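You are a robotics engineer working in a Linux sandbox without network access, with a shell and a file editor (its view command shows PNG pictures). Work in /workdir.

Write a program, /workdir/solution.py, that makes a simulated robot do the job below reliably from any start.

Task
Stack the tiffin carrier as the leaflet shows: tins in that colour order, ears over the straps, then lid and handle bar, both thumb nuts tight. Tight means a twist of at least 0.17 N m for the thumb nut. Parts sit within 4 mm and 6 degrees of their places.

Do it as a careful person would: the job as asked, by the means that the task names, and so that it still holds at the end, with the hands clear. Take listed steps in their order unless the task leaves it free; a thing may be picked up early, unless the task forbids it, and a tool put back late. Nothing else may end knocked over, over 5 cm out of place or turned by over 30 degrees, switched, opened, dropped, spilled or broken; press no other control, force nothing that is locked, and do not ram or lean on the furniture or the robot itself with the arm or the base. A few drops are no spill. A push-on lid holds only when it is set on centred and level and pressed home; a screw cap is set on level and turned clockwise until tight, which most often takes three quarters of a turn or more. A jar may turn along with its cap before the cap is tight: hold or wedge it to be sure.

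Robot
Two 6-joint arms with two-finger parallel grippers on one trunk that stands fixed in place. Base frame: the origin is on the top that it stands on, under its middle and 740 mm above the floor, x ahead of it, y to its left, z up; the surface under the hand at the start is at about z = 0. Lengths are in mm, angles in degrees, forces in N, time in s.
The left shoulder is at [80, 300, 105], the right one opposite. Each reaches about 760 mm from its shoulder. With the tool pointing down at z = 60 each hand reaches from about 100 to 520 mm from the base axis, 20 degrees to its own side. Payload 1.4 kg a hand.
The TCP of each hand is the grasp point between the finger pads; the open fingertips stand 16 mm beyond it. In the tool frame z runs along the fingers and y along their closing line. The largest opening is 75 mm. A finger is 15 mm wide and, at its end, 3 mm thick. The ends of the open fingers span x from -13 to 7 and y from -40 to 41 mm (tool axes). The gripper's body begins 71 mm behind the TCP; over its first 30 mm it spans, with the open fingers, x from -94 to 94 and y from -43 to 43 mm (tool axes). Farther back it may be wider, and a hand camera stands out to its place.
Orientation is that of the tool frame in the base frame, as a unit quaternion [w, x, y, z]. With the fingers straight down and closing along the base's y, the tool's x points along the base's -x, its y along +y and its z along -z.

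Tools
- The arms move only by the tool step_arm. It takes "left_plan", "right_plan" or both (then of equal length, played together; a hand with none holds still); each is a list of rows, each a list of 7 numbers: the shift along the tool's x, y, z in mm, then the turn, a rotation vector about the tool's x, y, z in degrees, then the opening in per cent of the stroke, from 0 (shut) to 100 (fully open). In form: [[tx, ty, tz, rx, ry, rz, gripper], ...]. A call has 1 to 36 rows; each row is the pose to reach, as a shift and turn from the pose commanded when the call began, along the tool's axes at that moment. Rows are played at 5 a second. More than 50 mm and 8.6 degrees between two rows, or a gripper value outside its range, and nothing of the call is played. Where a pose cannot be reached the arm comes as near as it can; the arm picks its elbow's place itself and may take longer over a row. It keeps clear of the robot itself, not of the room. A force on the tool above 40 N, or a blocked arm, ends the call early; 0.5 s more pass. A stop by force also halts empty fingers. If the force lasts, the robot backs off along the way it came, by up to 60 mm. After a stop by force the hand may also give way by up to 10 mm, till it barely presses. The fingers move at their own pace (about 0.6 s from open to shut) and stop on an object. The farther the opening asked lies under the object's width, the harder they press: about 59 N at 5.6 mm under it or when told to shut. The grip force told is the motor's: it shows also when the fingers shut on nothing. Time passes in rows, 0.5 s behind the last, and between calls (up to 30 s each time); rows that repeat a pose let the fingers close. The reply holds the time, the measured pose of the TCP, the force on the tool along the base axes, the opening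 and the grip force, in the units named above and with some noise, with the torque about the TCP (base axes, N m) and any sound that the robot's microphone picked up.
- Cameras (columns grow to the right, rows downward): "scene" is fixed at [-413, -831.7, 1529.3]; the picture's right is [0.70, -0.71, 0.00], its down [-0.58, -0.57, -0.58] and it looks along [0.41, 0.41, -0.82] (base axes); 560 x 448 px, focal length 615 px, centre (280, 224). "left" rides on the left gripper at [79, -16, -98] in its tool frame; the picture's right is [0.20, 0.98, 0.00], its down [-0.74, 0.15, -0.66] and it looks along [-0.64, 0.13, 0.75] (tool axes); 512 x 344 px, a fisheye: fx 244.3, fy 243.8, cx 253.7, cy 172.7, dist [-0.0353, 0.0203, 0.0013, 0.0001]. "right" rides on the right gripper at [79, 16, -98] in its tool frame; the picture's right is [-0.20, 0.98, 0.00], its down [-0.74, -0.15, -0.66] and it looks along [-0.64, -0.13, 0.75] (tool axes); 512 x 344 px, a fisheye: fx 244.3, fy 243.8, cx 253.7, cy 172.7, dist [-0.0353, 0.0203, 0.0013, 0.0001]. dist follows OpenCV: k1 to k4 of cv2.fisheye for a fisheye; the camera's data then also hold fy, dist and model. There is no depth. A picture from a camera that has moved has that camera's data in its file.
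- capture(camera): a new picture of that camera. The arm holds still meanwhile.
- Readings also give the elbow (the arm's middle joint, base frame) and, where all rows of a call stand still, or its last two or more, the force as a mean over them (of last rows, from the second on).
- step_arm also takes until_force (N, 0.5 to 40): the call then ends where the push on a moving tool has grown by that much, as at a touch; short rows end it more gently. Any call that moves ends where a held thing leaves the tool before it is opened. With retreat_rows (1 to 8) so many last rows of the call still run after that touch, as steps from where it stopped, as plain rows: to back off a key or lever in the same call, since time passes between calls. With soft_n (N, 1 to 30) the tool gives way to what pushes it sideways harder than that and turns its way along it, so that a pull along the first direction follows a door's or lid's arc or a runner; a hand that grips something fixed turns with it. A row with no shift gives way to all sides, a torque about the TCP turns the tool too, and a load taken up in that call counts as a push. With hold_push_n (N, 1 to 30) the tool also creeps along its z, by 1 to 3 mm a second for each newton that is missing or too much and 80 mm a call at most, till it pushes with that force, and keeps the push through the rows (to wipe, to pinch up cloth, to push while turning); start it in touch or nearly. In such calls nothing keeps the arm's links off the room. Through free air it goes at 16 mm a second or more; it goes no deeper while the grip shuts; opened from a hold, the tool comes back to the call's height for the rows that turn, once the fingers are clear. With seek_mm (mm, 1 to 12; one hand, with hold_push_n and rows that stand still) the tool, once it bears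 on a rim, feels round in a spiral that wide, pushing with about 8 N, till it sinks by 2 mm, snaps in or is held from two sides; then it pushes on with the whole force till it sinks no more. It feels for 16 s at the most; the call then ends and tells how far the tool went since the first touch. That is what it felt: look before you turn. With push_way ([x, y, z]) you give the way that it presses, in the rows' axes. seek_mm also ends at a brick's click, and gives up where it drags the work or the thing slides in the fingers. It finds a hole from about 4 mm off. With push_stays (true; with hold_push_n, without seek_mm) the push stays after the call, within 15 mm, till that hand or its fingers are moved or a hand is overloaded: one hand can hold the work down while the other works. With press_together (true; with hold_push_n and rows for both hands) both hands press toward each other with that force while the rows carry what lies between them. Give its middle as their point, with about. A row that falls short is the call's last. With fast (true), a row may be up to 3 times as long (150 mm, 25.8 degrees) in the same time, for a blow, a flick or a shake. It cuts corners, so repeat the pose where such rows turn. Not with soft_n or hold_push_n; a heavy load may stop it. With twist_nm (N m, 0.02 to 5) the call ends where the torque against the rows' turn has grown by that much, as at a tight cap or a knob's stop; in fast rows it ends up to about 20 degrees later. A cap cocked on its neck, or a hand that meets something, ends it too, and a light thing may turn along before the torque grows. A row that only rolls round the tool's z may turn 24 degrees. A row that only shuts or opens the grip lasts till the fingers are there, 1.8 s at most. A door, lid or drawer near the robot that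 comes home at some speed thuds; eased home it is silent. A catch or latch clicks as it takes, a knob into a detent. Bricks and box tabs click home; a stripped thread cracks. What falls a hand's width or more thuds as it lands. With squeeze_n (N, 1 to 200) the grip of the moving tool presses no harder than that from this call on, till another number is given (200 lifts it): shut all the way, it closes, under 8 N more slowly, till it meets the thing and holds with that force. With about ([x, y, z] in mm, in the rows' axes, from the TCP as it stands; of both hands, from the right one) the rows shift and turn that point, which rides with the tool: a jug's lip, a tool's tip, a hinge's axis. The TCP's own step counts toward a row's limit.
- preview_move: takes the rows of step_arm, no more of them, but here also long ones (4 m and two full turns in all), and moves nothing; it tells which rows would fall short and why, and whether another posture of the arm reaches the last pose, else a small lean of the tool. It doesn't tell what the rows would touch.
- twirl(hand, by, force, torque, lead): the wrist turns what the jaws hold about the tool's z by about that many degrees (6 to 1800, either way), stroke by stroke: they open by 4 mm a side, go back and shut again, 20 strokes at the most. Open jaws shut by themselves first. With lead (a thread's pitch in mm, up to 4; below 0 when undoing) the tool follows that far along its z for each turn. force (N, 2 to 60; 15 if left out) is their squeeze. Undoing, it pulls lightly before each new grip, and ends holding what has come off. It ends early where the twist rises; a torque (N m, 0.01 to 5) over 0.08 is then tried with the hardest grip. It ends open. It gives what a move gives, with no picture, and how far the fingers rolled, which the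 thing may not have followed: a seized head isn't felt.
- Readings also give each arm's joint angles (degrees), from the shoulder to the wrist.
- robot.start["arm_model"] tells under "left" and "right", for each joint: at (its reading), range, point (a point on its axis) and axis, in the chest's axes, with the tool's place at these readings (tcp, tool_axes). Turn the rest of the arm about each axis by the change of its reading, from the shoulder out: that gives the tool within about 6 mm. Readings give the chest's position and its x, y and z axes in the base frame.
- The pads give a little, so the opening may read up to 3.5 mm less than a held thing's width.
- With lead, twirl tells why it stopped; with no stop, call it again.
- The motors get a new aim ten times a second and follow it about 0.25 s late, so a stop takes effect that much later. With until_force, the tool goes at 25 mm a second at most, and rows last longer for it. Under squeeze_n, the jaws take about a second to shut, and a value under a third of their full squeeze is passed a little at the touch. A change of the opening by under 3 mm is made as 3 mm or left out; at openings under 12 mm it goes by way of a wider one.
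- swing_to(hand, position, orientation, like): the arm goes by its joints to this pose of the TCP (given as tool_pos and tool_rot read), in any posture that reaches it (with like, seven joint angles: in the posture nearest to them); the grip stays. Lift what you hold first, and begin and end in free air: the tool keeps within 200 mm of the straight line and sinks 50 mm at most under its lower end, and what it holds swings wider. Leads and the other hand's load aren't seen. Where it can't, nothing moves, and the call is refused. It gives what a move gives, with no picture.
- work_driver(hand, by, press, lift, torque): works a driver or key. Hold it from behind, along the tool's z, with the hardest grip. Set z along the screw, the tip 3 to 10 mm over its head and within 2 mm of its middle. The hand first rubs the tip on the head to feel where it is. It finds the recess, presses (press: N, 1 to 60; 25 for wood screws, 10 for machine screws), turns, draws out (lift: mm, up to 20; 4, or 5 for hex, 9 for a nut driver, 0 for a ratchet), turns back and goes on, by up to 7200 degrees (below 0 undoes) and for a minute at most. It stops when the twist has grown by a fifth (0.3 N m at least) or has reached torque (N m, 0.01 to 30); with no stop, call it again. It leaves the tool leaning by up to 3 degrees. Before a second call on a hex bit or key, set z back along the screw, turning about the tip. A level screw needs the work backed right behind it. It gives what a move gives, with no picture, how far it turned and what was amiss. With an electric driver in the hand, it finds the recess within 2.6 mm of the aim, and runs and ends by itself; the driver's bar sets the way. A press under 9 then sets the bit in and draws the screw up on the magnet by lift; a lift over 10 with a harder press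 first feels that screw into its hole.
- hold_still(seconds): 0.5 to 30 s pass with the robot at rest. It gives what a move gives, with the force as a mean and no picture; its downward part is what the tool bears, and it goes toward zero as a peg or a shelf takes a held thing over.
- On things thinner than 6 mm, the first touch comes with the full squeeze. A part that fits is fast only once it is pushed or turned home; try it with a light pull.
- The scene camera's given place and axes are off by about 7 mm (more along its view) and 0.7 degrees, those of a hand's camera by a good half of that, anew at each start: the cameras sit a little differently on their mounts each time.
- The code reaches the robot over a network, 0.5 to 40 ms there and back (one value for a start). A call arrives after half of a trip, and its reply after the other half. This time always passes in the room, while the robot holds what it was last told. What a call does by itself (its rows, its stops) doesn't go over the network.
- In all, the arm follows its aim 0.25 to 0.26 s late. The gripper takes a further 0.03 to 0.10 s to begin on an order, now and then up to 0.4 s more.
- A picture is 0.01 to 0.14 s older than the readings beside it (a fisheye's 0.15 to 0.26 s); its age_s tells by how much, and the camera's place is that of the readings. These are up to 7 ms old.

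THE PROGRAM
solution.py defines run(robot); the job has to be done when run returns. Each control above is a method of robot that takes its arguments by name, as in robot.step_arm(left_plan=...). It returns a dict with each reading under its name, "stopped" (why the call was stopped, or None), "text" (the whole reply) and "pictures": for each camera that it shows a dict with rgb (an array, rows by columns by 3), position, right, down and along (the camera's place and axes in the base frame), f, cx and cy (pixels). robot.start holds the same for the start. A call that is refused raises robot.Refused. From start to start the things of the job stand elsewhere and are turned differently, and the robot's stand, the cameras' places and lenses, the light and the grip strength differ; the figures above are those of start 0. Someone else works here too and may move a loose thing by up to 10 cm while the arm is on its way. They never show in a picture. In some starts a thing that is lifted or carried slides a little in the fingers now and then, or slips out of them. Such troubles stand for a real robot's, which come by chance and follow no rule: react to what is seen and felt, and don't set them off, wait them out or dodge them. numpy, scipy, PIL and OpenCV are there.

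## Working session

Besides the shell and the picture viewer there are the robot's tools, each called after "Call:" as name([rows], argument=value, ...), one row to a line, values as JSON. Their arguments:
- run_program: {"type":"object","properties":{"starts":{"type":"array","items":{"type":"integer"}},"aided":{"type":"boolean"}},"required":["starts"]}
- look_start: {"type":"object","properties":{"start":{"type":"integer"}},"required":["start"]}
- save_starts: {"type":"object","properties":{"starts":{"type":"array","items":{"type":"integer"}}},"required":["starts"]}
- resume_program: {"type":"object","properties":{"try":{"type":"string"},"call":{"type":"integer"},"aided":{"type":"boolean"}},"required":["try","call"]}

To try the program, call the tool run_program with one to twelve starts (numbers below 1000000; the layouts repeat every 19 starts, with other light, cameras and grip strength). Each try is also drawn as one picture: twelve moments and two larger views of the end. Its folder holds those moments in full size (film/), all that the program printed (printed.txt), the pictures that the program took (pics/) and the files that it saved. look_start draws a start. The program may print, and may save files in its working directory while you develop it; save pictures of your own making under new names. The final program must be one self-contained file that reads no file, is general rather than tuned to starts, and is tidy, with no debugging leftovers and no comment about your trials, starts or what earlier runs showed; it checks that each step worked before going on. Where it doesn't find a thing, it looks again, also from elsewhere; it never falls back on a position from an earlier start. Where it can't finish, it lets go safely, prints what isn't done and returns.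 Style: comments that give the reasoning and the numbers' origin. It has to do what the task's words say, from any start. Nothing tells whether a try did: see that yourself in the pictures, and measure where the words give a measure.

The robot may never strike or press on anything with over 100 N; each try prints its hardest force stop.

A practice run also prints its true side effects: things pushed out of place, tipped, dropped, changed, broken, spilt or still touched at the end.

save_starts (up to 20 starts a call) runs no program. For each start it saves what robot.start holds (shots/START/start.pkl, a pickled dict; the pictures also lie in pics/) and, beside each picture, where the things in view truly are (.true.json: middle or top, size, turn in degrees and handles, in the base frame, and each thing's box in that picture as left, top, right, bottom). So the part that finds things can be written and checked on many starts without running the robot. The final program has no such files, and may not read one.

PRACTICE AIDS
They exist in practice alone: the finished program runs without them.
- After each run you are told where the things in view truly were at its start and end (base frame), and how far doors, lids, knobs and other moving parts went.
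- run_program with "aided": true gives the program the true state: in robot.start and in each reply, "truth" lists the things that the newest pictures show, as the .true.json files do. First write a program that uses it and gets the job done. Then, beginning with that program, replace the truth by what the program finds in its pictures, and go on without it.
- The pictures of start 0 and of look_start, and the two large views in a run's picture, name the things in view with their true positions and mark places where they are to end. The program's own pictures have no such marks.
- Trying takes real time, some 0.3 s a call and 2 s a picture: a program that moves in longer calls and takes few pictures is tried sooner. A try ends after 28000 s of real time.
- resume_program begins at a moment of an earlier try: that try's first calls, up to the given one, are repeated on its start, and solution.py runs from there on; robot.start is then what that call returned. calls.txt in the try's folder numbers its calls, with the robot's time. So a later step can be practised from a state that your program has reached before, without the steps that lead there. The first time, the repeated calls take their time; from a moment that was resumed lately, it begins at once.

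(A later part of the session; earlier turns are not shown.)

```bash
cd /workdir && cat src/e_arm.py src/f_world.py
```

```text
# ---------------------------------------------------------------- arms

OPEN = 75.0


class Setback(Exception):
    """A step did not work out; the message says how."""


class Halted(Setback):
    """A move ended early."""


class Body:
    """Something whose pose T, in the frame of its parent (None: the table's), is being estimated."""

    def __init__(self, parent, T):
        self.parent, self.T, self.at = parent, T, None

    def place(self):
        return self.T if self.parent is None else self.parent.place() @ self.T

    def middle(self):
        return self.place()[:3, 3]

    def twists(self):
        """How each of its unknowns moves it: shifts of the table's origin over turns, one column each."""
        return carry(self.place())

    def correct(self, step):
        self.T = self.T @ nudge(step)


def carry(T):
    """The matrix that restates a small nudge of T as a shift and turn in the frame that T is given in."""
    R = T[:3, :3]
    return np.block([[R, np.radians(np.cross(T[:3, 3], R.T).T)], [np.zeros((3, 3)), R]])


@lru_cache(maxsize=None)
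def hand_balls(opening, camera_side):
    """The fingers, the gripper's body, the wrist and the camera on its stalk, in the tool frame."""
    z, back, thick = np.array(FINGER[::-1], float).T
    balls = []
    for at in (14.8, 10, 4, -4, -14, -26, -38, -52):
        radius, rear = np.interp(at, z, thick) / 2, np.interp(at, z, back)
        across = np.linspace(rear + radius, FINGER_FRONT - radius, 4 if at > 0 else 5)
        balls.append(beads([[x, s * (opening / 2 + radius), at] for x in across for s in BOTH], radius))
    return np.vstack(balls + [beads([[x, y, -82] for x in (-76, -44, -11) for y in (-28, 0, 28)], 22),
                              beads([[-44, 0, -120], [-44, 0, -155]], 31),
                              beads([[x, camera_side * 16, -108] for x in range(15, 75, 12)], 7),
                              beads([[88, camera_side * 16, -108]], 19)])


class Arm(Body):
    """One arm: its motors, and what is known of how its true pose differs from the readings.

    Its unknowns are each joint's offset, its bend under weight, and its play at present. Its parent is its
    stand, and its camera a body on it. All three are worked out from what the camera sees.
    """
    # Standard deviations: the offsets (degrees) follow from the 2 to 6 degrees that the tool may be off, the
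    # bend (degrees per N m) and the play (degrees) are those of light geared joints.
    OFFSET = np.array([0.6, 0.6, 0.6, 3.0, 2.0, 4.0])
    BEND = np.array([0.0, 0.04, 0.07, 0.3, 0.5, 0.5])
    PLAY = np.array([0.11, 0.04, 0.05, 0.07, 0.09, 0.07])
    STIFFNESS = np.array([1.4, 1.4, 1.4, 0.17, 0.17, 0.17])  # N m for each degree that a joint is behind its aim
    LINK_BALLS = 14

    def __init__(self, robot, hand):
        self.robot, self.hand, self.chain = robot, hand, Chain(robot.start, hand)
        super().__init__(Body(None, pose(None, self.chain.base)), None)
        self.offset, self.bend, self.play = np.zeros(6), self.BEND.copy(), np.zeros(6)
        self.sent, self.in_step = read_pose(robot.start, hand), False
        self.q = self.chain.solve(self.sent)
        self.travelled, self.opening, self.width = np.zeros(6), OPEN, OPEN
        self.friction, self.sag = np.zeros(6), np.zeros(6)
        self.held, self.reply = None, robot.start
        self.reserved = []  # if any, the postures that the other arm has to leave free instead of the present one
        self.lens = View(robot.start["pictures"][hand])
        self.camera = Body(self, inv(self.sent) @ self.lens.T)
        # The gripper is a neutral dark grey, so its colour in the picture is the camera's cast.
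        whole = self.lens.free.copy()
        self.lens.mask_gripper(self.camera.T, OPEN)
        greys = self.lens.rgb[cv2.erode(whole - self.lens.free, np.ones((31, 31), np.uint8)) > 0] + 1
        self.gain = 1 / np.median(greys / greys.mean(1, keepdims=True), axis=0)

    # ---- where it truly is

    def bent(self, q):
        return q + self.offset + self.play + self.bend * self.chain.burden(q)

    def stand(self):
        return self.parent.T @ pose(None, -self.chain.base)

    def place(self, q=None):
        return self.stand() @ self.chain.forward(self.bent(self.q if q is None else q))

    def posture(self, T):
        """The motors' angles at which the tool truly is at T (one pose or many)."""
        q = self.chain.solve(inv(self.stand()) @ T)
        return 2 * q - self.bent(q - self.offset) - self.offset

    def twists(self):
        _, points, axes = self.chain.frames(self.bent(self.q))
        turns = carry(self.stand()) @ np.c_[np.radians(np.cross(points, axes)), axes].T
        return np.hstack([turns, turns * self.chain.burden(self.q), turns])

    def correct(self, step):
        self.offset, self.bend, self.play = np.array([self.offset, self.bend, self.play]) + step.reshape(3, 6)

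    def balls(self, q, opening):
        """Centres and radii of balls that fill the hand and, in the last LINK_BALLS, the links."""
        T, points, axes = self.chain.frames(self.bent(q))
        foot, shoulder, elbow, pitch, wrist, _ = np.moveaxis(points, -2, 0)
        links = [wrist + 55 * axes[..., 4, :], wrist, *np.linspace(pitch, elbow, 6),
                 *np.linspace(elbow, shoulder, 6)[1:], foot + 30 * UP]
        hand = hand_balls(round(opening), int(np.sign(self.camera.T[1, 3])))
        centres = np.concatenate([apply(T, hand[:, :3]), np.stack(links, -2)], -2)
        return apply(self.stand(), centres), np.r_[hand[:, 3], 36, 40, [45] * 11, 65]

    def hulls(self):
        """What of this arm may stand in the other camera's way."""
        return ([Hull(apply(self.place(), corners)) for corners in finger_hulls(self.width)]
                + [Solid(centre, [radius] * 3, True) for centre, radius in zip(*self.balls(self.q, self.width)) if radius > 15])

    # ---- talking to the robot

    def note(self, reply):
        self.reply, self.width = reply, reply[self.hand + "_gripper_width"]
        q = self.chain.solve(read_pose(reply, self.hand))
        self.travelled += np.abs(q - self.q)
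        self.q = q

    def picture(self):
        # A fisheye's picture is up to 0.26 s old, and the arm is 0.26 s late.
        self.note(self.robot.hold_still(seconds=0.5))
        view = View(self.robot.capture(camera=self.hand)["pictures"][self.hand], self.gain)
        view.mask_gripper(self.camera.T, self.width)
        return view

    def regain_step(self):
        """Rows count from the pose last commanded, which isn't told after a stop: command one anew."""
        self.sent = self.chain.forward(self.q + self.sag)
        x, y, z, w = Rotation.from_matrix(self.sent[:3, :3]).as_quat()
        try:
            self.note(self.robot.swing_to(hand=self.hand, position=self.sent[:3, 3].tolist(),
                                          orientation=[w, x, y, z], like=self.feels("joint angles").tolist()))
            self.in_step = not self.reply["stopped"]
        except self.robot.Refused:
            self.sent = self.chain.forward(self.q)

    def send(self, aims, opening=None, **options):
        """Play motor angles as rows, splitting any step that is too long for one. True if all were played."""
        if not self.in_step:
            self.regain_step()
        self.opening = self.opening if opening is None else opening
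        last, rows = self.chain.solve(self.sent), []
        for aim in aims:
            step = gap(*self.chain.forward(np.array([last, aim])))
            pieces = 1 + int(max(np.linalg.norm(step[:3]) / 47, np.linalg.norm(step[3:]) / 8.2))
            rows += list(np.linspace(last, aim, pieces + 1)[1:])
            last = aim
        for poses in np.array_split(self.chain.forward(np.array(rows)), 1 + (len(rows) - 1) // 36):
            plan = np.c_[gap(self.sent, poses), np.full(len(poses), 100 * self.opening / OPEN)].round(5)
            self.note(self.robot.step_arm(**{self.hand + "_plan": plan.tolist()}, **options))
            self.sent = poses[-1]
            if self.reply["stopped"] or any("out of reach" in key for key in self.reply):
                self.sent, self.in_step = read_pose(self.reply, self.hand), False
                return False
        return True

    def grip(self, opening, **options):
        self.opening = opening
        self.note(self.robot.step_arm(**{self.hand + "_plan": [[0] * 6 + [100 * opening / OPEN]] * 2}, **options))

    def grips(self, shape):
        """Whether the fingers stand as far apart as on such a part. The pads give by up to 3.5 mm."""
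        return max(shape.width - 4.5, 1) < self.width < shape.width + 6

    # ---- moving against friction

    def band(self, q):
        """How far (degrees) each joint stays behind its aim: friction, which grows with the load on it."""
        usual = np.array([0.3, 0.28, 0.58, 0.58, 0.5, 0.45]) + [0, 0.065, 0, 0, 0, 0] * np.abs(self.chain.burden(q))
        return usual + self.friction

    def lead(self, postures, ways, rate, **options):
        """Aim each joint ahead by its friction, and by its sag under the load; learn both from the miss, at this rate."""
        if not self.send(postures + self.sag + self.band(postures) * ways, **options):
            raise Halted("the %s arm stopped (%s)" % (self.hand, self.reply["stopped"] or "out of reach"))
        short = rate * np.clip(postures[-1] - self.q, -0.8, 0.8)
        self.friction = np.clip(self.friction + short * ways[-1], -0.2, 0.5)
        self.sag = np.clip(self.sag + short * bool(self.held), -1.2, 1.2)

    def follow(self, postures, free=True, **options):
        """Go through these postures. Unless it is in free air, a miss says nothing of the arm."""
        way, ways = np.zeros(6), []
        for step in np.diff(postures, axis=0, prepend=[self.q]):
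            way = np.clip(way + step / 0.15, -1, 1)
            ways.append(way)
        self.lead(postures, np.array(ways), 0.1 * free, **options)

    def line(self, goal, stride=8.0, start=None):
        """Postures that take the tool straight to a pose, so many mm a row."""
        start = self.place() if start is None else start
        step = gap(start, goal)
        count = 1 + int(max(np.linalg.norm(step[:3]) / stride, np.linalg.norm(step[3:]) / 4))
        postures = self.posture(start @ nudge(np.linspace(0, step, count + 1)[1:]))
        if self.chain.margin(postures).min() < 1:
            raise Setback("a straight move lies beyond the arm's reach")
        return postures

    def glide(self, goal, stride=8.0, **options):
        self.follow(self.line(goal, stride), **options)

    def settle(self, goal, tolerance):
        """Every call lands about 1 mm off, anew each time: call again until the readings say it is there."""
        for calls in range(12):
            miss = gap(self.place(), goal)
            if np.linalg.norm(miss[:3]) < tolerance and np.linalg.norm(miss[3:]) < 1.0:
                break
            self.glide(goal, free=False)
        say("settle", calls, miss)  # dev

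    # ---- finer than a call lands
    #
    # A joint that is aimed at where it stands stays there, as friction swallows the scatter of the call. So a held
    # part is first edged into place above its goal, and then lowered by the shoulder alone.

    def landing(self, goal, points):
        """Where the shoulder alone would bring these points of the held part, against the part being at goal.

        Returns the shoulder's angle to go; the misses that would be left, in goal's axes: of the points (mm), then of
        the part's tilt (degrees); and how each joint's degree changes them.
        """
        parts = inv(goal) @ self.place(self.q + 0.1 * np.vstack([np.zeros(6), np.eye(6)])) @ self.held.T
        off = np.concatenate([apply(parts, points) - points, np.degrees(parts[:, None, :3, 2] - UP)], axis=1)
        off[1:] = (off[1:] - off[0]) / 0.1
        shoulder = -off[:, :-1, 2].mean(1) / off[2, :-1, 2].mean()
        off = off + shoulder[:, None, None] * off[2]
        return shoulder[0], off[0], off[1:]

    def per_degree(self):
        """How far (mm) a degree of the shoulder lowers the hand."""
        return -self.chain.jacobian(self.q)[2, 1]

    def above(self, T, height):
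        """The pose from which the shoulder alone lowers the tool to T."""
        return self.place(self.posture(T) - np.eye(6)[1] * height / self.per_degree())

    def aim(self, goal, points, slack, hover):
        """Edge the held part, hovering so high, to where it would land within slack. Returns how far off it began."""
        scale = np.vstack([np.tile([*slack, 1.5], (len(points), 1)), [2.5] * 3])
        errors = []
        for _ in range(25):
            shoulder, miss, slopes = self.landing(goal, points)
            height = shoulder * self.per_degree()
            errors.append(np.linalg.norm(miss / scale, axis=1).max())
            if errors[-1] < 1 and abs(height - hover) < 3:
                break
            if len(errors) >= 8 and min(errors[-8:]) > 3:
                say("aim", np.round(errors, 1).tolist(), "h %.1f" % height)  # dev
                raise Setback("the %s is caught on something" % self.held.name)
            # The wrist's joints are the ones to use: their steps are the finest at the tool.
            A = (slopes / scale).reshape(6, -1)
            step = -np.linalg.solve(A @ A.T + 0.8 * np.diag([30, 1e3, 10, 1, 1, 1]), A @ (miss / scale).ravel())
            step[1] = (height - hover) / self.per_degree() * (abs(height - hover) > 2)
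            self.lead((self.q + step)[None], np.clip(step / 0.1, -1, 1)[None], 0.25)
        say("aim", np.round(errors, 1).tolist(), "h %.1f" % height)  # dev
        return errors[0] if len(errors) > 1 else 0.0

    def dip(self, depth):
        """Lower the hand by the shoulder alone, or raise it."""
        shoulder = np.eye(6)[1:2]
        self.lead(self.q + depth / self.per_degree() * shoulder * [[0.4], [0.75], [1]], np.sign(depth) * shoulder, 0)

    def can_glide(self, goal):
        return min(self.chain.margin(self.q), self.chain.margin(self.posture(goal))) > 2

    def rise(self, height, free=False):
        """Straight up; but by the shoulder alone where the tool can't keep its turn up there."""
        goal = raised(self.place(), height)
        if self.can_glide(goal):
            self.glide(goal, free=free)
        else:
            self.dip(-height)

    def press(self, force):
        """Push on what the fingertips touch with this force (N), by aiming each soft joint beyond where it stands."""
        step = np.degrees(self.chain.jacobian(self.q)[:3]).T @ force / 1000 / self.STIFFNESS
        # Across the fingers the wrist gives 11 mm for each newton, and the hand would go that far if it slid off.
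        step *= min(1, 65 / np.linalg.norm(self.chain.jacobian(self.q)[:3] @ step))
        self.follow(self.q + np.linspace(0, step, 7)[1:], free=False)

    def feels(self, reading):
        return np.array(self.reply[self.hand + "_" + reading])


# ---------------------------------------------------------------- what is where

NUDGED = spread_of(0.7, 0.05, 0.05, 0.5)  # how far a touch may shift the frame, which stands loose


class Part(Body):
    """A part of the job. It lies on the table, is held (parent: an arm) or is stacked (parent: the frame)."""

    def __init__(self, name, shape):
        super().__init__(None, None)
        self.name, self.shape = name, shape
        self.last_seen = np.array([340.0, 0.0, 0.0])  # where a search begins: at first, the middle of the table
        self.tints = {}  # colours seen so far, by swatch
        self.credit = 0  # rises with each sighting and falls with each miss; below zero its place is forgotten

    def place(self):
        if self.T is None:
            raise Setback("the %s isn't where it was" % self.name)
        return super().place()

    def whereabouts(self):
        return self.last_seen if self.T is None else self.middle()

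    def hue(self, swatch=0):
        """Its colour's direction away from grey, which paper and enamel share under any light."""
        colour = np.median(self.tints.get(swatch, [0 * UP]), axis=0)
        return unit(colour - colour.mean())


class World:
    """One Kalman filter over the poses of all parts and the errors of both arms and cameras.

    The readings are degrees off, but the same parts seen from several postures show by how much.
    """

    def __init__(self, robot):
        self.arms = [Arm(robot, "right"), Arm(robot, "left")]
        self.frame, self.lid, self.bar = Part("frame", FRAME), Part("lid", LID), Part("handle bar", BAR)
        self.tins = [Part("tin", TIN) for _ in range(3)]
        self.nuts = [Part("thumb nut", NUT) for _ in range(2)]
        self.leaflet = Part("leaflet", LEAFLET)
        self.parts = [*self.tins, self.lid, self.frame, self.leaflet, self.bar, *self.nuts]
        self.settling, self.view, self.seen = True, None, {}
        self.failed = []  # dev
        doubts = {part: np.zeros(6) for part in self.parts}
        for arm in self.arms:
            doubts[arm.parent] = [6, 6, 6, 1, 1, 0.5]
            doubts[arm] = np.r_[Arm.OFFSET, 0.7 * Arm.BEND, Arm.PLAY]
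            doubts[arm.camera] = [2.5, 2.5, 6, 0.3, 0.3, 0.3]
        self.bodies, first = list(doubts), 0
        for body, doubt in doubts.items():
            body.at, first = slice(first, first + len(doubt)), first + len(doubt)
        self.spread = np.diag(np.concatenate(list(doubts.values())) ** 2)

    def other(self, arm):
        return next(other for other in self.arms if other is not arm)

    def known(self):
        return [part for part in self.parts if part.T is not None]

    def solids(self, without=()):
        return [solid.moved(part.place()) for part in self.known() if part not in without for solid in part.shape.solids]

    def stack(self):
        return [part for part in self.parts if self.frame in (part, part.parent)]

    def shows_stack(self, seen):
        """A nut doesn't count, as the carrier may have swung about it."""
        return any(part in seen and part.shape is not NUT for part in self.stack())

    # ---- the filter

    def forget(self, part):
        part.last_seen, part.parent, part.T = part.whereabouts(), None, None
        self.spread[part.at], self.spread[:, part.at] = 0, 0

    def assume(self, part, T, spread, parent=None):
        """Start anew on a part: it lies about at T."""
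        self.forget(part)
        part.parent, part.T, part.credit = parent, T, 0
        self.loosen(part, spread)

    def hand_over(self, part, parent, spread):
        """From now on the part moves with this parent; spread is how far the change of hold may shift it."""
        change = np.eye(len(self.spread))
        change[part.at] = self.relation(parent, part)
        self.spread = change @ self.spread @ change.T
        part.parent, part.T = parent, part.place() if parent is None else inv(parent.place()) @ part.place()
        self.loosen(part, spread)
        for arm in self.arms:
            arm.held = next((part for part in self.parts if part.parent is arm), None)

    def loosen(self, part, spread):
        self.spread[part.at, part.at] += spread

    def shake(self, arm):
        """The joints' play is new after a move: the base joint's after half a degree, the others' later."""
        kept = np.exp(-arm.travelled / [0.5, 10, 10, 10, 3, 3] - 0.1)
        at = np.arange(arm.at.stop - 6, arm.at.stop)
        self.spread[at] *= kept[:, None]
        self.spread[:, at] *= kept
        self.spread[at, at] += (1 - kept ** 2) * Arm.PLAY ** 2
        arm.play, arm.travelled = arm.play * kept, np.zeros(6)

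    def relation(self, body, part):
        """How each unknown nudges the part as seen from the body."""
        slopes = np.zeros((6, len(self.spread)))
        for link, sign in ((part, 1), (body, -1)):
            while link is not None:
                slopes[:, link.at] += sign * link.twists()
                link = link.parent
        return carry(inv(part.place())) @ slopes

    def doubt(self, body, part):
        slopes = self.relation(body, part)
        return slopes @ self.spread @ slopes.T

    def fuse(self, arm, view, part, sighting):
        """Take a sighting into account. False, and nothing changes, if it is too far from what was expected."""
        seen = inv(view.T) @ sighting.T
        # Blur and shading shift neighbouring samples alike, so an outline is worth about 15 independent ones.
        weight = sighting.weight * min(1, 15 / sighting.found.sum())
        total, doubt = np.zeros(len(self.spread)), self.doubt(arm.camera, part)
        # A big correction is only as good as its straight-line estimate: to about a twentieth.
        floor = spread_of(0.08, 0.08, 0.05, 0.05) + 0.002 * doubt
        if part.shape is NUT:
            # A third of a pixel in its size is 2 % of its range; and in the hand, each look repeats that error.
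            vague = apply(inv(seen), 0 * UP) * (0.3 if part is arm.held else 0.02)
            floor[:3, :3] += np.outer(vague, vague)
        for turn in range(3):
            slopes = self.relation(arm.camera, part)
            miss = gap(part.place(), arm.camera.place() @ seen) + sighting.pull + slopes @ total
            trust = np.linalg.solve(np.eye(6) + weight @ (slopes @ self.spread @ slopes.T + floor), weight)
            # Chance passes 35 with six unknowns about once in 200000 times.
            if turn == 0: sighting.surprise = miss @ trust @ miss  # dev
            if turn == 0 and miss @ trust @ miss > 35:
                return False
            gain = self.spread @ slopes.T @ trust
            step, total = gain @ miss - total, gain @ miss
            for body in self.bodies:
                if step[body.at].any():
                    body.correct(step[body.at])
        self.spread -= gain @ slopes @ self.spread
        self.spread = (self.spread + self.spread.T) / 2
        view.T = arm.camera.place()
        return True

    # ---- looking

    def rough(self, arm):
        """Whether a joint's offset is still unknown to a degree or more."""
        return self.spread[arm.at, arm.at].diagonal().max() > 1

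    def look(self, arm):
        """Take a picture and bring everything in it up to date. Returns the sightings by part."""
        view, seen, missed = arm.picture(), {}, []
        self.shake(arm)
        view.T, eye, hulls = arm.camera.place(), arm.camera.middle(), self.other(arm).hulls()
        # The dark rims and the green lid are found from far off their expected place, and so help with the rest.
        for part in sorted(self.known(), key=lambda p: (not p.shape.bold, np.linalg.norm(p.middle() - eye))):
            shape = part.shape
            if np.linalg.norm(part.middle() - eye) > shape.sight or (self.rough(arm) and not shape.bold):
                continue
            blockers = self.solids([part]) + [hull for hull in hulls if hull.hides(eye, part.middle(), 150)]
            on_stud = shape is NUT and part.parent is self.frame
            lenient = on_stud or part.parent in self.arms
            sighting = fit_near(view, shape, part.place(), self.doubt(arm.camera, part), blockers, lenient)
            if sighting is None:
                continue
            enough = 0.85 if on_stud and not shape.likely(view, sighting) else shape.enough * (1 - 0.2 * lenient)
            if sighting.share > enough and self.accept(arm, view, part, sighting, seen):
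                continue
            self.failed.append((part, sighting))  # dev
            if part.parent is None and sighting.count >= shape.plenty:
                missed.append(part)
        for shape in (TIN, LID, FRAME, LEAFLET, BAR, NUT):
            wanted = [part for part in self.parts if part.shape is shape and (part.T is None or part in missed)]
            if wanted and (shape.bold or not self.rough(arm)):
                self.search(arm, view, wanted, seen)
        for part in set(missed) - set(seen):
            part.credit -= 1
            if part.credit < 0 and not any(other.parent is part for other in self.parts):
                self.forget(part)
        self.view, self.seen = view, seen
        return seen

    def accept(self, arm, view, part, sighting, seen):
        """Fuse a sighting; where it doesn't suit the part's last place, the part has moved, or the frame with it."""
        way, before = np.linalg.norm(gap(part.place(), sighting.T)[:3]), self.spread.copy()
        mover = self.frame if part.parent is self.frame else part
        if mover is arm.held or mover.shape is NUT:
            moved = spread_of(2 + way, 2 + way, 5 + way, 3)
        else:
            moved = spread_of(2 + way, *((0, 0) if mover.shape.grounded else (way / 5, way / 10)), 2 + way)
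        for loose in (0, 1):
            self.loosen(mover, loose * moved)
            self.loosen(part, loose * spread_of(0.5, 0.5, 0.3, 0.3))
            if self.fuse(arm, view, part, sighting):
                seen[part] = sighting
                sighting.moved = loose  # dev
                part.credit = min(part.credit + 1, 3)
                self.sample_colours(view, part)
                return True
        self.spread = before
        return False

    def sample_colours(self, view, part):
        T, eye = part.place(), view.T[:3, 3]
        for index, points in enumerate(part.shape.swatches(apply(inv(T), eye))):
            for solid in self.solids([part]):
                points = points[~solid.hides(eye, apply(T, points), 3)]
            for colour in view.patch(T, points):
                part.tints.setdefault(index, []).append(colour)

    def search(self, arm, view, wanted, seen):
        """Search the whole picture for parts of one shape that are unknown or not where they were."""
        shape, eye = wanted[0].shape, view.T[:3, 3]
        middle = eye + 170 * unit(view.T[:3, 2] * [1, 1, 0])
        if shape is LEAFLET:
            peaks = leaflet_peaks(view)
        elif shape is NUT:
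            peaks = brass_peaks(view)
        else:
            # Until the arm's errors are known, the table may seem to lie 25 mm higher or lower.
            levels = (-20, 5, 30) if self.rough(arm) else (0,) if shape.grounded else (BOARD,)
            peaks = distinct([peak for level in levels for peak in outline_peaks(view, shape, level, middle, 260, 8)], 8)
        for score, T in peaks:
            others = [part for part in self.known() if part not in wanted]
            blockers = self.solids(wanted)
            if score < 0.25 or np.linalg.norm(T[:3, 3] - eye) > shape.sight:
                continue
            if any(part.shape is shape and apart(part.middle(), T[:3, 3]) < shape.room for part in others):
                continue
            sighting = work_out(view, shape, T, blockers)
            if sighting.count < shape.plenty or sighting.share < shape.enough + 0.1 or not shape.likely(view, sighting):
                continue
            part = min(wanted, key=lambda p: min(apart(p.whereabouts(), sighting.T[:3, 3]), 130 + (p.T is not None)))
            if part.T is not None and apart(part.middle(), sighting.T[:3, 3]) > 130:
                continue
            self.adopt(arm, view, part, sighting, seen)
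            wanted = [other for other in wanted if other is not part]
            if not wanted:
                return

    def adopt(self, arm, view, part, sighting, seen):
        """Take a sighting from a search as this part."""
        if part.T is not None and part.shape is not NUT:
            # It may be where it was, and the camera elsewhere than thought. Of its like turns, take the nearest.
            turn = heading((inv(sighting.T) @ part.place())[:3, 0])
            sighting.turn(turn if part.shape.round else 180.0 * round(turn / 180))
            if self.accept(arm, view, part, sighting, seen):
                return
        (x, y, _), yaw = sighting.T[:3, 3], heading(sighting.T[:3, 0])
        if part.shape.grounded:
            self.assume(part, upright([x, y, 0], yaw), spread_of(60, 0.5, 0.1, 20))
        elif self.settling and part.shape.bold:
            # That the first parts seen stand level on their boards is what tells which way is up.
            self.assume(part, upright([x, y, BOARD], yaw), spread_of(60, 3, 0.1, 20))
        else:
            self.assume(part, sighting.T, spread_of(8, 8, 20, 0.1 if part.shape.round else 20))
        part.tints = {}
        self.accept(arm, view, part, sighting, seen)

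    def search_stack(self):
        """Search the last picture for the loaded frame: its top part tells where it is, the rest how it is turned."""
        view, frame, stack = self.view, self.frame, self.stack()
        top = max(stack, key=lambda part: (part.shape.bold, part.middle()[2]))

        def match(T):
            frame.T = T
            return sum((view.rate(*in_view(view, part.shape, part.place(), self.solids([part])), 2.0) - 0.3).sum()
                       for part in stack)

        for _, T in outline_peaks(view, top.shape, top.middle()[2], top.middle(), 130, 3):
            sighting = Sighting(view, top.shape, T, spread_of(10, 2, 1, 0.1), (), (8, 5, 3, 2))
            if sighting.share > 0.5 and top.shape.likely(view, sighting):
                moved = shifted(frame.T, (sighting.T[:3, 3] - top.middle()) * LEVEL)
                frame.T = max(moved @ upright(0 * UP, np.arange(-90, 90, 2.0)), key=match)
                return self.loosen(frame, spread_of(4, 0.5, 0.1, 6))
```

```bash
cd /workdir && cat src/g_plan.py src/h_hand.py
```

```text
# ---------------------------------------------------------------- planning

# The camera mast between the arms, which leans back, and the wall right behind the leaflet's stand.
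FIXTURES = [drum(55, 0, 200), drum(70, 200, 600, -70), Solid([1670, 0, 0], [1000] * 3)]
# All that the two tall things may take up, as long as they haven't been seen.
UNSEEN = {"frame": block(130, 900, 900, 0, 180),
          "leaflet": block(0, LEAFLET.HIGH, 900, -100, 0).moved(upright([465, 0, 0]) @ LEAFLET.SHEET)}


class Planner:
    """Finds postures and ways for the arms that keep clear of everything known."""

    def __init__(self, world):
        self.world, self.free_left = world, 490.0

    def side_wall(self):
        """The table stands in a corner. Its left wall is half a metre off at least, and a hand's length past any part."""
        lying = [part.middle()[1] + 170 for part in self.world.known() if part.parent is None]
        self.free_left = max([self.free_left, *lying])
        return Solid([0, self.free_left + 1000, 0], [1000] * 3)

    def room(self, arm, q, opening=None, without=(), floor=BOARD):
        """The least distance (mm) from the arm and what it holds to anything else, for each of the postures q."""
        centres, radii = arm.balls(q, arm.width if opening is None else opening)
        hand, links = slice(None, -Arm.LINK_BALLS), slice(-6, None)
        own = np.linalg.norm(centres[:, hand, None] - centres[:, None, links], axis=-1)
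        least = (own - radii[hand, None] - radii[links]).min((1, 2)) + 10
        centres, radii = centres[:, :-3], radii[:-3]
        if arm.held and arm.held not in without:
            load = arm.held.shape.balls
            centres = np.concatenate([centres, apply(arm.place(q) @ arm.held.T, load[:, :3])], 1)
            radii = np.r_[radii, load[:, 3]]
        # The fingertips have to come nearer to the table than anything else.
        free = centres[..., 2] - floor + 12 * (radii < 3)
        unseen = [UNSEEN[part.name] for part in self.world.parts if part.T is None and part.name in UNSEEN]
        for solid in self.world.solids([arm.held, *without]) + FIXTURES + unseen + [self.side_wall()]:
            free = np.minimum(free, solid.distance(centres))
        other = self.world.other(arm)
        middles, sizes = other.balls(np.array(other.reserved or [other.q]), other.width)
        for size in set(np.ceil(sizes / 6) * 6):
            balls = KDTree(middles[:, np.ceil(sizes / 6) * 6 == size].reshape(-1, 3))
            free = np.minimum(free, balls.query(centres, distance_upper_bound=size + 100)[0] - size - 12)
        return np.minimum(least, (free - radii).min(1))

    def route(self, arm, goal, opening):
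        """Postures, one a row, of a curve to the goal that rises as far as it has to."""
        def room(q):
            # The fingers open or close on the way. Cloth and other things that aren't part of the job are up to 60 mm high.
            return np.min([self.room(arm, q, width, floor=55) for width in {None, opening}], axis=0)

        ends = np.array([arm.q, goal])
        rises = [np.linalg.pinv(arm.chain.jacobian(q)[:3]) @ UP for q in ends]
        s, at_ends = np.linspace(0, 1, 41)[:, None], room(ends)
        for attempt, height in enumerate([0, 40, 90, 160, 250, 350] + list(CHANCE.uniform(30, 400, 60))):
            pulls = ends + height * np.array(rises) * (CHANCE.uniform(0.2, 1.2, (2, 1)) if attempt > 5 else 1)
            via = pulls.mean(0) + (CHANCE.normal(0, 30, 6) if attempt > 5 else 0)
            corners = (ends[0], pulls[0], via, pulls[1], ends[1])
            path = sum(k * s ** i * (1 - s) ** (4 - i) * q for i, (k, q) in enumerate(zip((1, 4, 6, 4, 1), corners)))
            if arm.chain.margin(path).min() < min(2, arm.chain.margin(ends).min() - 0.01):
                continue
            poses = arm.chain.forward(path)
            steps = gap(poses[:-1], poses[1:])
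            shift, turn = np.linalg.norm(steps[:, :3], axis=1), np.linalg.norm(steps[:, 3:], axis=1)
            gone = np.r_[0, np.cumsum(shift)]
            needed = np.minimum(np.minimum(at_ends[0] + 0.15 * gone, at_ends[1] + 0.15 * (gone[-1] - gone)), 22) - 2
            if (room(path) >= needed).all():
                # Rows of 40 mm or 7.5 degrees, shorter at both ends so that nothing is jerked.
                effort = np.r_[0, np.cumsum(np.maximum(shift / 40, turn / 7.5))]
                rows = np.arange(int(effort[-1]) + 3)
                pace = np.cumsum(np.minimum(0.35 + 0.4 * np.minimum(rows, rows[::-1]), 1))
                return np.array([np.interp(pace / pace[-1] * effort[-1], effort, joint) for joint in path.T]).T
        return None

    def travel(self, arm, goal, opening=None):
        """Move through free air to a posture."""
        path = self.route(arm, goal, opening)
        if path is None:
            raise Setback("there is no clear way for the %s arm" % arm.hand)
        arm.follow(path, opening=opening)

    def park(self, arm):
        """High up and turned outward, where the other arm has the table to itself."""
        outward = 15 if arm.hand == "left" else -40
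        goal = arm.posture(pose(tool_axes(outward, 45), arm.chain.base + 270 * flat(outward) + 300 * UP))
        if np.abs(goal - arm.q).max() > 10:
            self.travel(arm, goal)

    def vantages(self, arm, points, near, far, steepness=35.0, without=()):
        """Postures, with open fingers, from which the camera sees all these points; and the camera's places."""
        count, points = 12000, np.atleast_2d(points)
        axes = tool_axes(*CHANCE.uniform([-180, -35, -35], [180, 60, 35], (count, 3)).T)
        # The line of sight in the camera's frame: within 25 degrees of the middle, on the side away from the hand.
        rays = unit(np.c_[CHANCE.uniform([-0.45, -0.45], [0.45, 0.1], (count, 2)), np.ones(count)])
        ahead = apply(arm.camera.T, rays * CHANCE.uniform(near, far, (count, 1)))
        tools = pose(axes, points.mean(0) - (axes @ ahead[..., None])[..., 0])
        q, cameras = arm.posture(tools), tools @ arm.camera.T
        eyes = cameras[:, :3, 3]
        good = (arm.chain.margin(q) > 4) & (np.abs(q[:, 4]) < 60) & (np.abs(q[:, 0]) < 100)
        good &= unit(eyes - points.mean(0))[:, 2] > np.sin(np.radians(steepness))
        good &= arm.lens.shows(arm.lens.pixels(apply(inv(cameras), points))).all(1)
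        good[np.flatnonzero(good)[1500:]] = False
        for solid in self.world.solids(without) + self.world.other(arm).hulls():
            for point in points[::1 + len(points) // 12]:
                good[good] = ~solid.hides(point, eyes[good], 0)
        good[np.flatnonzero(good)[500:]] = False
        if good.any():
            good[good] = self.room(arm, q[good], OPEN, floor=40) > 22
        return q[good], eyes[good]

    def view(self, arm, points, near, far, earlier=(), across=40, **options):
        """Go to where the camera sees these points, if it can be so many degrees across the earlier views, and look."""
        middle = np.atleast_2d(points).mean(0)
        for widened in (1, 1.35, 1.8):
            q, eyes = self.vantages(arm, points, near, widened * far, **options)
            alike = np.abs(unit(eyes - middle) @ unit(np.reshape(earlier, (-1, 3)) - middle).T).max(1, initial=0)
            novelty = np.minimum(np.degrees(np.arccos(np.minimum(alike, 1))), across)
            for goal in q[np.argsort(np.abs(q - arm.q).max(1) - 8 * novelty)[:6]]:
                path = self.route(arm, goal, OPEN)
                if path is not None:
                    arm.follow(path, opening=OPEN)
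                    return self.world.look(arm)
        say("NO VANTAGE", arm.hand, middle, len(q))  # dev
        return {}

    def behind_handle(self, arm, point, tools):
        """For each of the tool's poses, whether the handle would hide a nut at this point from the hand's camera."""
        eyes, bar = (tools @ arm.camera.T)[:, :3, 3], self.world.bar.place()
        return np.any([solid.moved(bar).hides(point, eyes, NUT.RIM + 2) for solid in BAR.solids[1:]], axis=0)

    def best(self, arm, stations, cost, opening, without):
        """The index of the best of many plans, or None. Each station holds one tool pose for each plan."""
        q = arm.posture(np.array(stations))
        margin = arm.chain.margin(q).min(0)
        # Near a joint's limit nothing is left to correct with, and with the wrist far over the joints line up.
        merit = np.minimum(margin, 12) - cost - np.nan_to_num(np.abs(q[..., 4]).max(0) / 25) ** 2
        able = np.flatnonzero((margin > 4) & np.isfinite(cost))
        able = able[np.argsort(-merit[able])]
        for batch in np.array_split(able, 1 + len(able) // 250) if len(able) else ():
            room = np.min([self.room(arm, station[batch], opening, without) for station in q], axis=0)
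            if room.max() > 3:
                chosen = np.argmax(np.where(room > 3, merit[batch] + 1.5 * np.minimum(room, 12), -np.inf))
                say("best", arm.hand[0], len(able), "room %.1f margin %.1f cost %.1f" % (room[chosen], margin[batch[chosen]], cost[batch[chosen]]), q[-1, batch[chosen]].round())  # dev
                return batch[chosen]
        return None


# ---------------------------------------------------------------- taking and setting down

LIFT = 45.0  # a part is approached from, and lifted to, this height above its place
FINGERTIP = np.array([1.0, 0.0, 12.0])  # where small things are held, in the tool frame


def holds(shape, count, any_lean=False):
    """Random ways to hold a part, as tool poses in its frame, and how awkward each is.

    The fingers close level, and may lean about their closing line. At 22 degrees their tapered ends point straight
    down; beyond -25 the gripper and beyond 45 the camera comes down to the table.
    """
    yaw, side = CHANCE.uniform(-180, 180, count), np.zeros(count)
    lean = CHANCE.uniform(*((-180, 180) if any_lean else (-20, 45)), count)
    half_turn = CHANCE.choice([0, 180], count)
    if shape is TIN:
        # By its wall, 40 degrees or more from the ears: it is wider than the hand opens.
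        around = CHANCE.uniform(40, 140, count) * CHANCE.choice(BOTH, count)
        yaw, on_pad, on_part = around + 90 + half_turn, [-2, 0, -1], spin(2, around) @ [TIN.RIM, 0, TIN.RIM_Z]
    elif shape is BAR:
        yaw, side, on_pad, on_part = half_turn, CHANCE.uniform(-30, 30, count), [0, 0, 5], BAR.GRIP_Z * UP
    else:
        on_pad, on_part = FINGERTIP, NUT.MIDDLE if shape is NUT else (LID.KNOB_TOP - 4.5) * UP
    axes = tool_axes(yaw, lean, side)
    return pose(axes, on_part - axes @ on_pad), ((lean - 22) / 12) ** 2 + (side / 10) ** 2


class Handling(Planner):
    """Finding, taking and setting down loose parts."""

    def __init__(self, world):
        super().__init__(world)
        self.level_spots = []

    def alone(self, arm):
        self.park(self.world.other(arm))
        return arm

    def nearer(self, point):
        """The nearer arm, unless only the other one's hand is empty."""
        return min(self.world.arms, key=lambda arm: (bool(arm.held), apart(arm.chain.base, point)))

    def find(self, part):
        """Look over the table, outward from where it last was, until the part is known."""
        spots = np.mgrid[140:560:40, -520:460:40, 10:11].reshape(3, -1).T.astype(float)
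        worth, eyes = np.exp(-apart(spots, part.last_seen) / 150), []
        for _ in range(16):
            if part.T is not None:
                return
            middle = spots[np.argmax((apart(spots[:, None], spots) < 90) @ worth)]
            self.view(self.alone(self.nearer(middle)), middle, 240, 340, eyes[-2:], steepness=45)
            view = self.world.view
            eyes.append(view.T[:3, 3])
            shown = view.shows(view.project(spots)) & (np.linalg.norm(spots - eyes[-1], axis=1) < 0.9 * part.shape.sight)
            for solid in self.world.solids():
                shown &= ~solid.hides(eyes[-1], spots, 0)
            worth *= np.where(shown, 0.3, 1) * np.where(apart(spots, middle) < 90, 0.6, 1)
        if part.T is None:
            raise Setback("the %s is nowhere to be seen" % part.name)

    def find_frame(self):
        """See the frame and what is stacked on it, wherever it has been pushed."""
        world, eyes = self.world, []
        for _ in range(8):
            self.find(world.frame)
            arm, top = self.alone(self.nearer(world.frame.middle())), max(part.middle()[2] for part in world.stack())
            seen = self.view(arm, world.frame.middle() + (top + 20) * UP, 230, 320, eyes[-2:], without=world.stack())
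            eyes.append(arm.camera.middle())
            if any(part in seen for part in world.stack() if not (part.shape.bold or part.shape.round)):
                return
            if len(world.stack()) > 1:
                world.search_stack()
        raise Setback("the frame is nowhere to be seen")

    def examine(self, part):
        """Look at a loose part from close by until two looks from different sides agree on how it lies."""
        eyes, agreed = [], 0
        for _ in range(8):
            self.find(part)
            before, arm = part.place(), self.alone(self.nearer(part.middle()))
            seen = self.view(arm, apply(before, part.shape.balls[:, :3]), *part.shape.close, eyes[-2:], without=[part])
            eyes.append(arm.camera.middle())
            same = part in seen and tilt(inv(before) @ part.place()) < 8 and apart(part.middle(), before[:3, 3]) < 4
            agreed = agreed + 1 if same else int(part in seen)
            if agreed >= 2:
                return
        raise Setback("it isn't clear how the %s lies" % part.name)

    def in_frame(self, part):
        frame = self.world.frame
        return frame.T is not None and apart(part.middle(), frame.middle()) < 30 and part.middle()[2] < FRAME.STUD_TOP

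    def lift_for(self, part):
        """How far a part has to rise straight up to be free; in the frame, past the studs."""
        return max(LIFT, self.in_frame(part) * (FRAME.STUD_TOP + 5 - part.middle()[2]))

    def plan_hold(self, arm, part, uses=()):
        """A hold by which this arm can take the part and bring it to each of `uses`, and the turn to give it there."""
        any_lean = part.shape is NUT and not uses
        count = 15000 if any_lean else 6000
        tools, cost = holds(part.shape, count, any_lean)
        turns = upright(0 * UP, CHANCE.uniform(0, 360, count) if part.shape.round else CHANCE.choice([0, 180], count))
        taken = part.place() @ tools
        stations = [taken, raised(taken, self.lift_for(part))] + [use @ turns @ tools for use in uses]
        if part.shape is NUT:
            # Both fingers have to come equally near to the table, however it lies.
            cost += (taken[:, 2, 1] / 0.04) ** 2
            if uses:
                cost[self.behind_handle(arm, uses[0][:3, 3], stations[2])] = np.inf
        index = self.best(arm, stations, cost, part.shape.width + 20, [part])
        return None if index is None else (tools[index], turns[index])

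    def take(self, arm, part, uses=()):
        """Pick up a part. Returns the turn about its axis with which it can be brought to `uses`."""
        world, width = self.world, part.shape.width
        for _ in range(4):
            plan, before = self.plan_hold(arm, part, uses), part.place()
            if plan is None:
                raise Setback("the %s hand can't take the %s where it lies" % (arm.hand, part.name))
            hold, turn = plan
            self.travel(arm, arm.posture(raised(before @ hold, LIFT)), width + 20)
            # Someone may have moved it while the arm was on its way.
            if part not in world.look(arm):
                world.forget(part)
                raise Setback("the %s isn't where it was" % part.name)
            moved = gap(before, part.place())
            if np.linalg.norm(moved[:3]) < 6 and np.linalg.norm(moved[3:]) < 8:
                break
        else:
            raise Setback("the %s doesn't lie still" % part.name)
        goal = part.place() @ hold
        arm.glide(raised(goal, 3))
        arm.settle(goal, 1.2 if part.shape.round else 2.0)
        arm.grip(0, squeeze_n=200)
        say("closed", part.name, arm.width, arm.reply[arm.hand + "_finger_force"], gap(goal, arm.place()))  # dev
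        if arm.grips(part.shape):
            world.hand_over(part, arm, spread_of(1.5, 1, 2, 0 if part.shape.round else 3))
            was = part.T  # dev
            if self.lift(arm):
                say("in hand", gap(was, part.T), np.sqrt(world.doubt(arm, part).diagonal()), "sag", arm.sag)  # dev
                return turn
            arm.glide(raised(goal, 1))
        self.let_go(arm, None, width)
        raise Setback("the %s didn't come along" % part.name)

    def lift(self, arm):
        """Raise the held part clear. Returns whether it is then seen in the hand."""
        part, low, caged = arm.held, arm.place(), self.in_frame(arm.held)
        if caged and part.shape is TIN and self.sees_load(arm):
            # A tilted tin jams between the straps: level it about its ears first.
            ears = TIN.EAR_FOOT * UP
            level = upright(apply(part.place(), ears) - ears, heading(part.place()[:3, 0])) @ inv(part.T)
            if arm.can_glide(level):
                arm.glide(level, free=False)
        arm.rise(self.lift_for(part), free=not caged)
        seen = self.sees_load(arm)
        # The motors tell about 4 N for a tin, and 11 N or more with the carrier hanging on it.
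        if caged and not self.world.shows_stack(self.world.seen) and arm.feels("contact_force")[2] < -7.5:
            arm.glide(low, free=False)
            self.let_go(arm, None, part.shape.width)
            raise Setback("the %s is jammed in the frame" % part.name)
        return seen

    def sees_load(self, arm):
        """Look at the held part, which may have slid between the pads or swung about their closing line."""
        slid = carry(inv(arm.held.T)) * [4, 1, 4, 3, 12, 3]
        for spread in (spread_of(0.2, 0.2, 0.2, 0.1), slid @ slid.T):
            self.world.loosen(arm.held, spread)
            if arm.held in self.world.look(arm):
                return True
        return False

    def let_go(self, arm, parent, width):
        """Open just enough, and rise clear."""
        arm.grip(width + 14)
        if arm.held:
            self.world.hand_over(arm.held, parent, spread_of(1.5, 1.5, 2, 1))
        arm.sag = np.zeros(6)
        arm.rise(35)

    def set_down(self, arm):
        """Stand the held part where a tin stood, as the board is level there; if it can be, in both arms' reach."""
        part, count, solids = arm.held, 12000, self.world.solids([arm.held])
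        spots = CHANCE.choice(self.level_spots, count)
        # A nut that was taken tipped over can't be brought quite upright. From under 28 degrees it falls on its hub;
        # from up to 110 it stays on its rim, to be taken once more.
        tip = CHANCE.uniform(-110, 110, count) * (part.shape is NUT)
        rights_itself, sine, cosine = np.abs(tip) < 28, np.abs(np.sin(np.radians(tip))), np.cos(np.radians(tip))
        height = np.max([r * sine - z * cosine for r, z in ((NUT.HUB, 0), (NUT.RIM, NUT.FOOT), (NUT.RIM, NUT.TOP))], axis=0)
        axes = spin(2, CHANCE.uniform(0, 360, count)) @ rot(np.outer(tip, unit(part.T[1, :3] * LEVEL)))
        places = pose(axes, spots + np.outer(height, UP))
        tools = places @ inv(part.T)
        cost = np.abs(tip) + 100 * ~rights_itself + np.max([apart(spots, each.chain.base) for each in self.world.arms], 0) / 3
        cost[np.min([solid.distance(spots + 12 * UP) for solid in solids], axis=0) < 30] = np.inf
        index = self.best(arm, [raised(tools, 10), raised(tools, LIFT)], cost, arm.width + 14, ())
        if index is None:
            raise Setback("there is no place to set the %s down" % part.name)
        self.travel(arm, arm.posture(raised(tools[index], LIFT)))
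        self.sees_load(arm)
        goal = places[index] @ inv(part.T)
        arm.glide(raised(goal, 6))
        arm.glide(raised(goal, -1.5), 3, free=False)
        self.let_go(arm, None, part.shape.width)
        say("set down", spots[index], tip[index])  # dev
        rests = upright(spots[index], heading(axes[index][:, 0])) if rights_itself[index] else places[index]
        self.world.assume(part, rests, spread_of(3, 1, 1, 3))
        if part not in self.world.look(arm) or tilt(part.place()) > 5:
            self.examine(part)

    def recover(self):
        """After a setback: get both hands clear and empty, and learn what became of what they held."""
        world = self.world
        for arm in world.arms:
            part, arm.reserved = arm.held, []
            arm.note(arm.robot.hold_still(seconds=1.0))
            if part and arm.grips(part.shape):
                self.lift(arm)
            elif part:
                self.let_go(arm, None, part.shape.width)
                world.loosen(part, spread_of(5, 5, 10, 5))
                if part not in world.look(arm):
                    world.forget(part)
            elif self.room(arm, arm.q[None])[0] < 15:
                self.let_go(arm, None, min(arm.width, NUT.width))
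        try:
            if world.frame.T is None or not world.shows_stack(world.seen):
                self.find_frame()
        finally:
            for arm in world.arms:
                if arm.held:
                    self.set_down(self.alone(arm))
```

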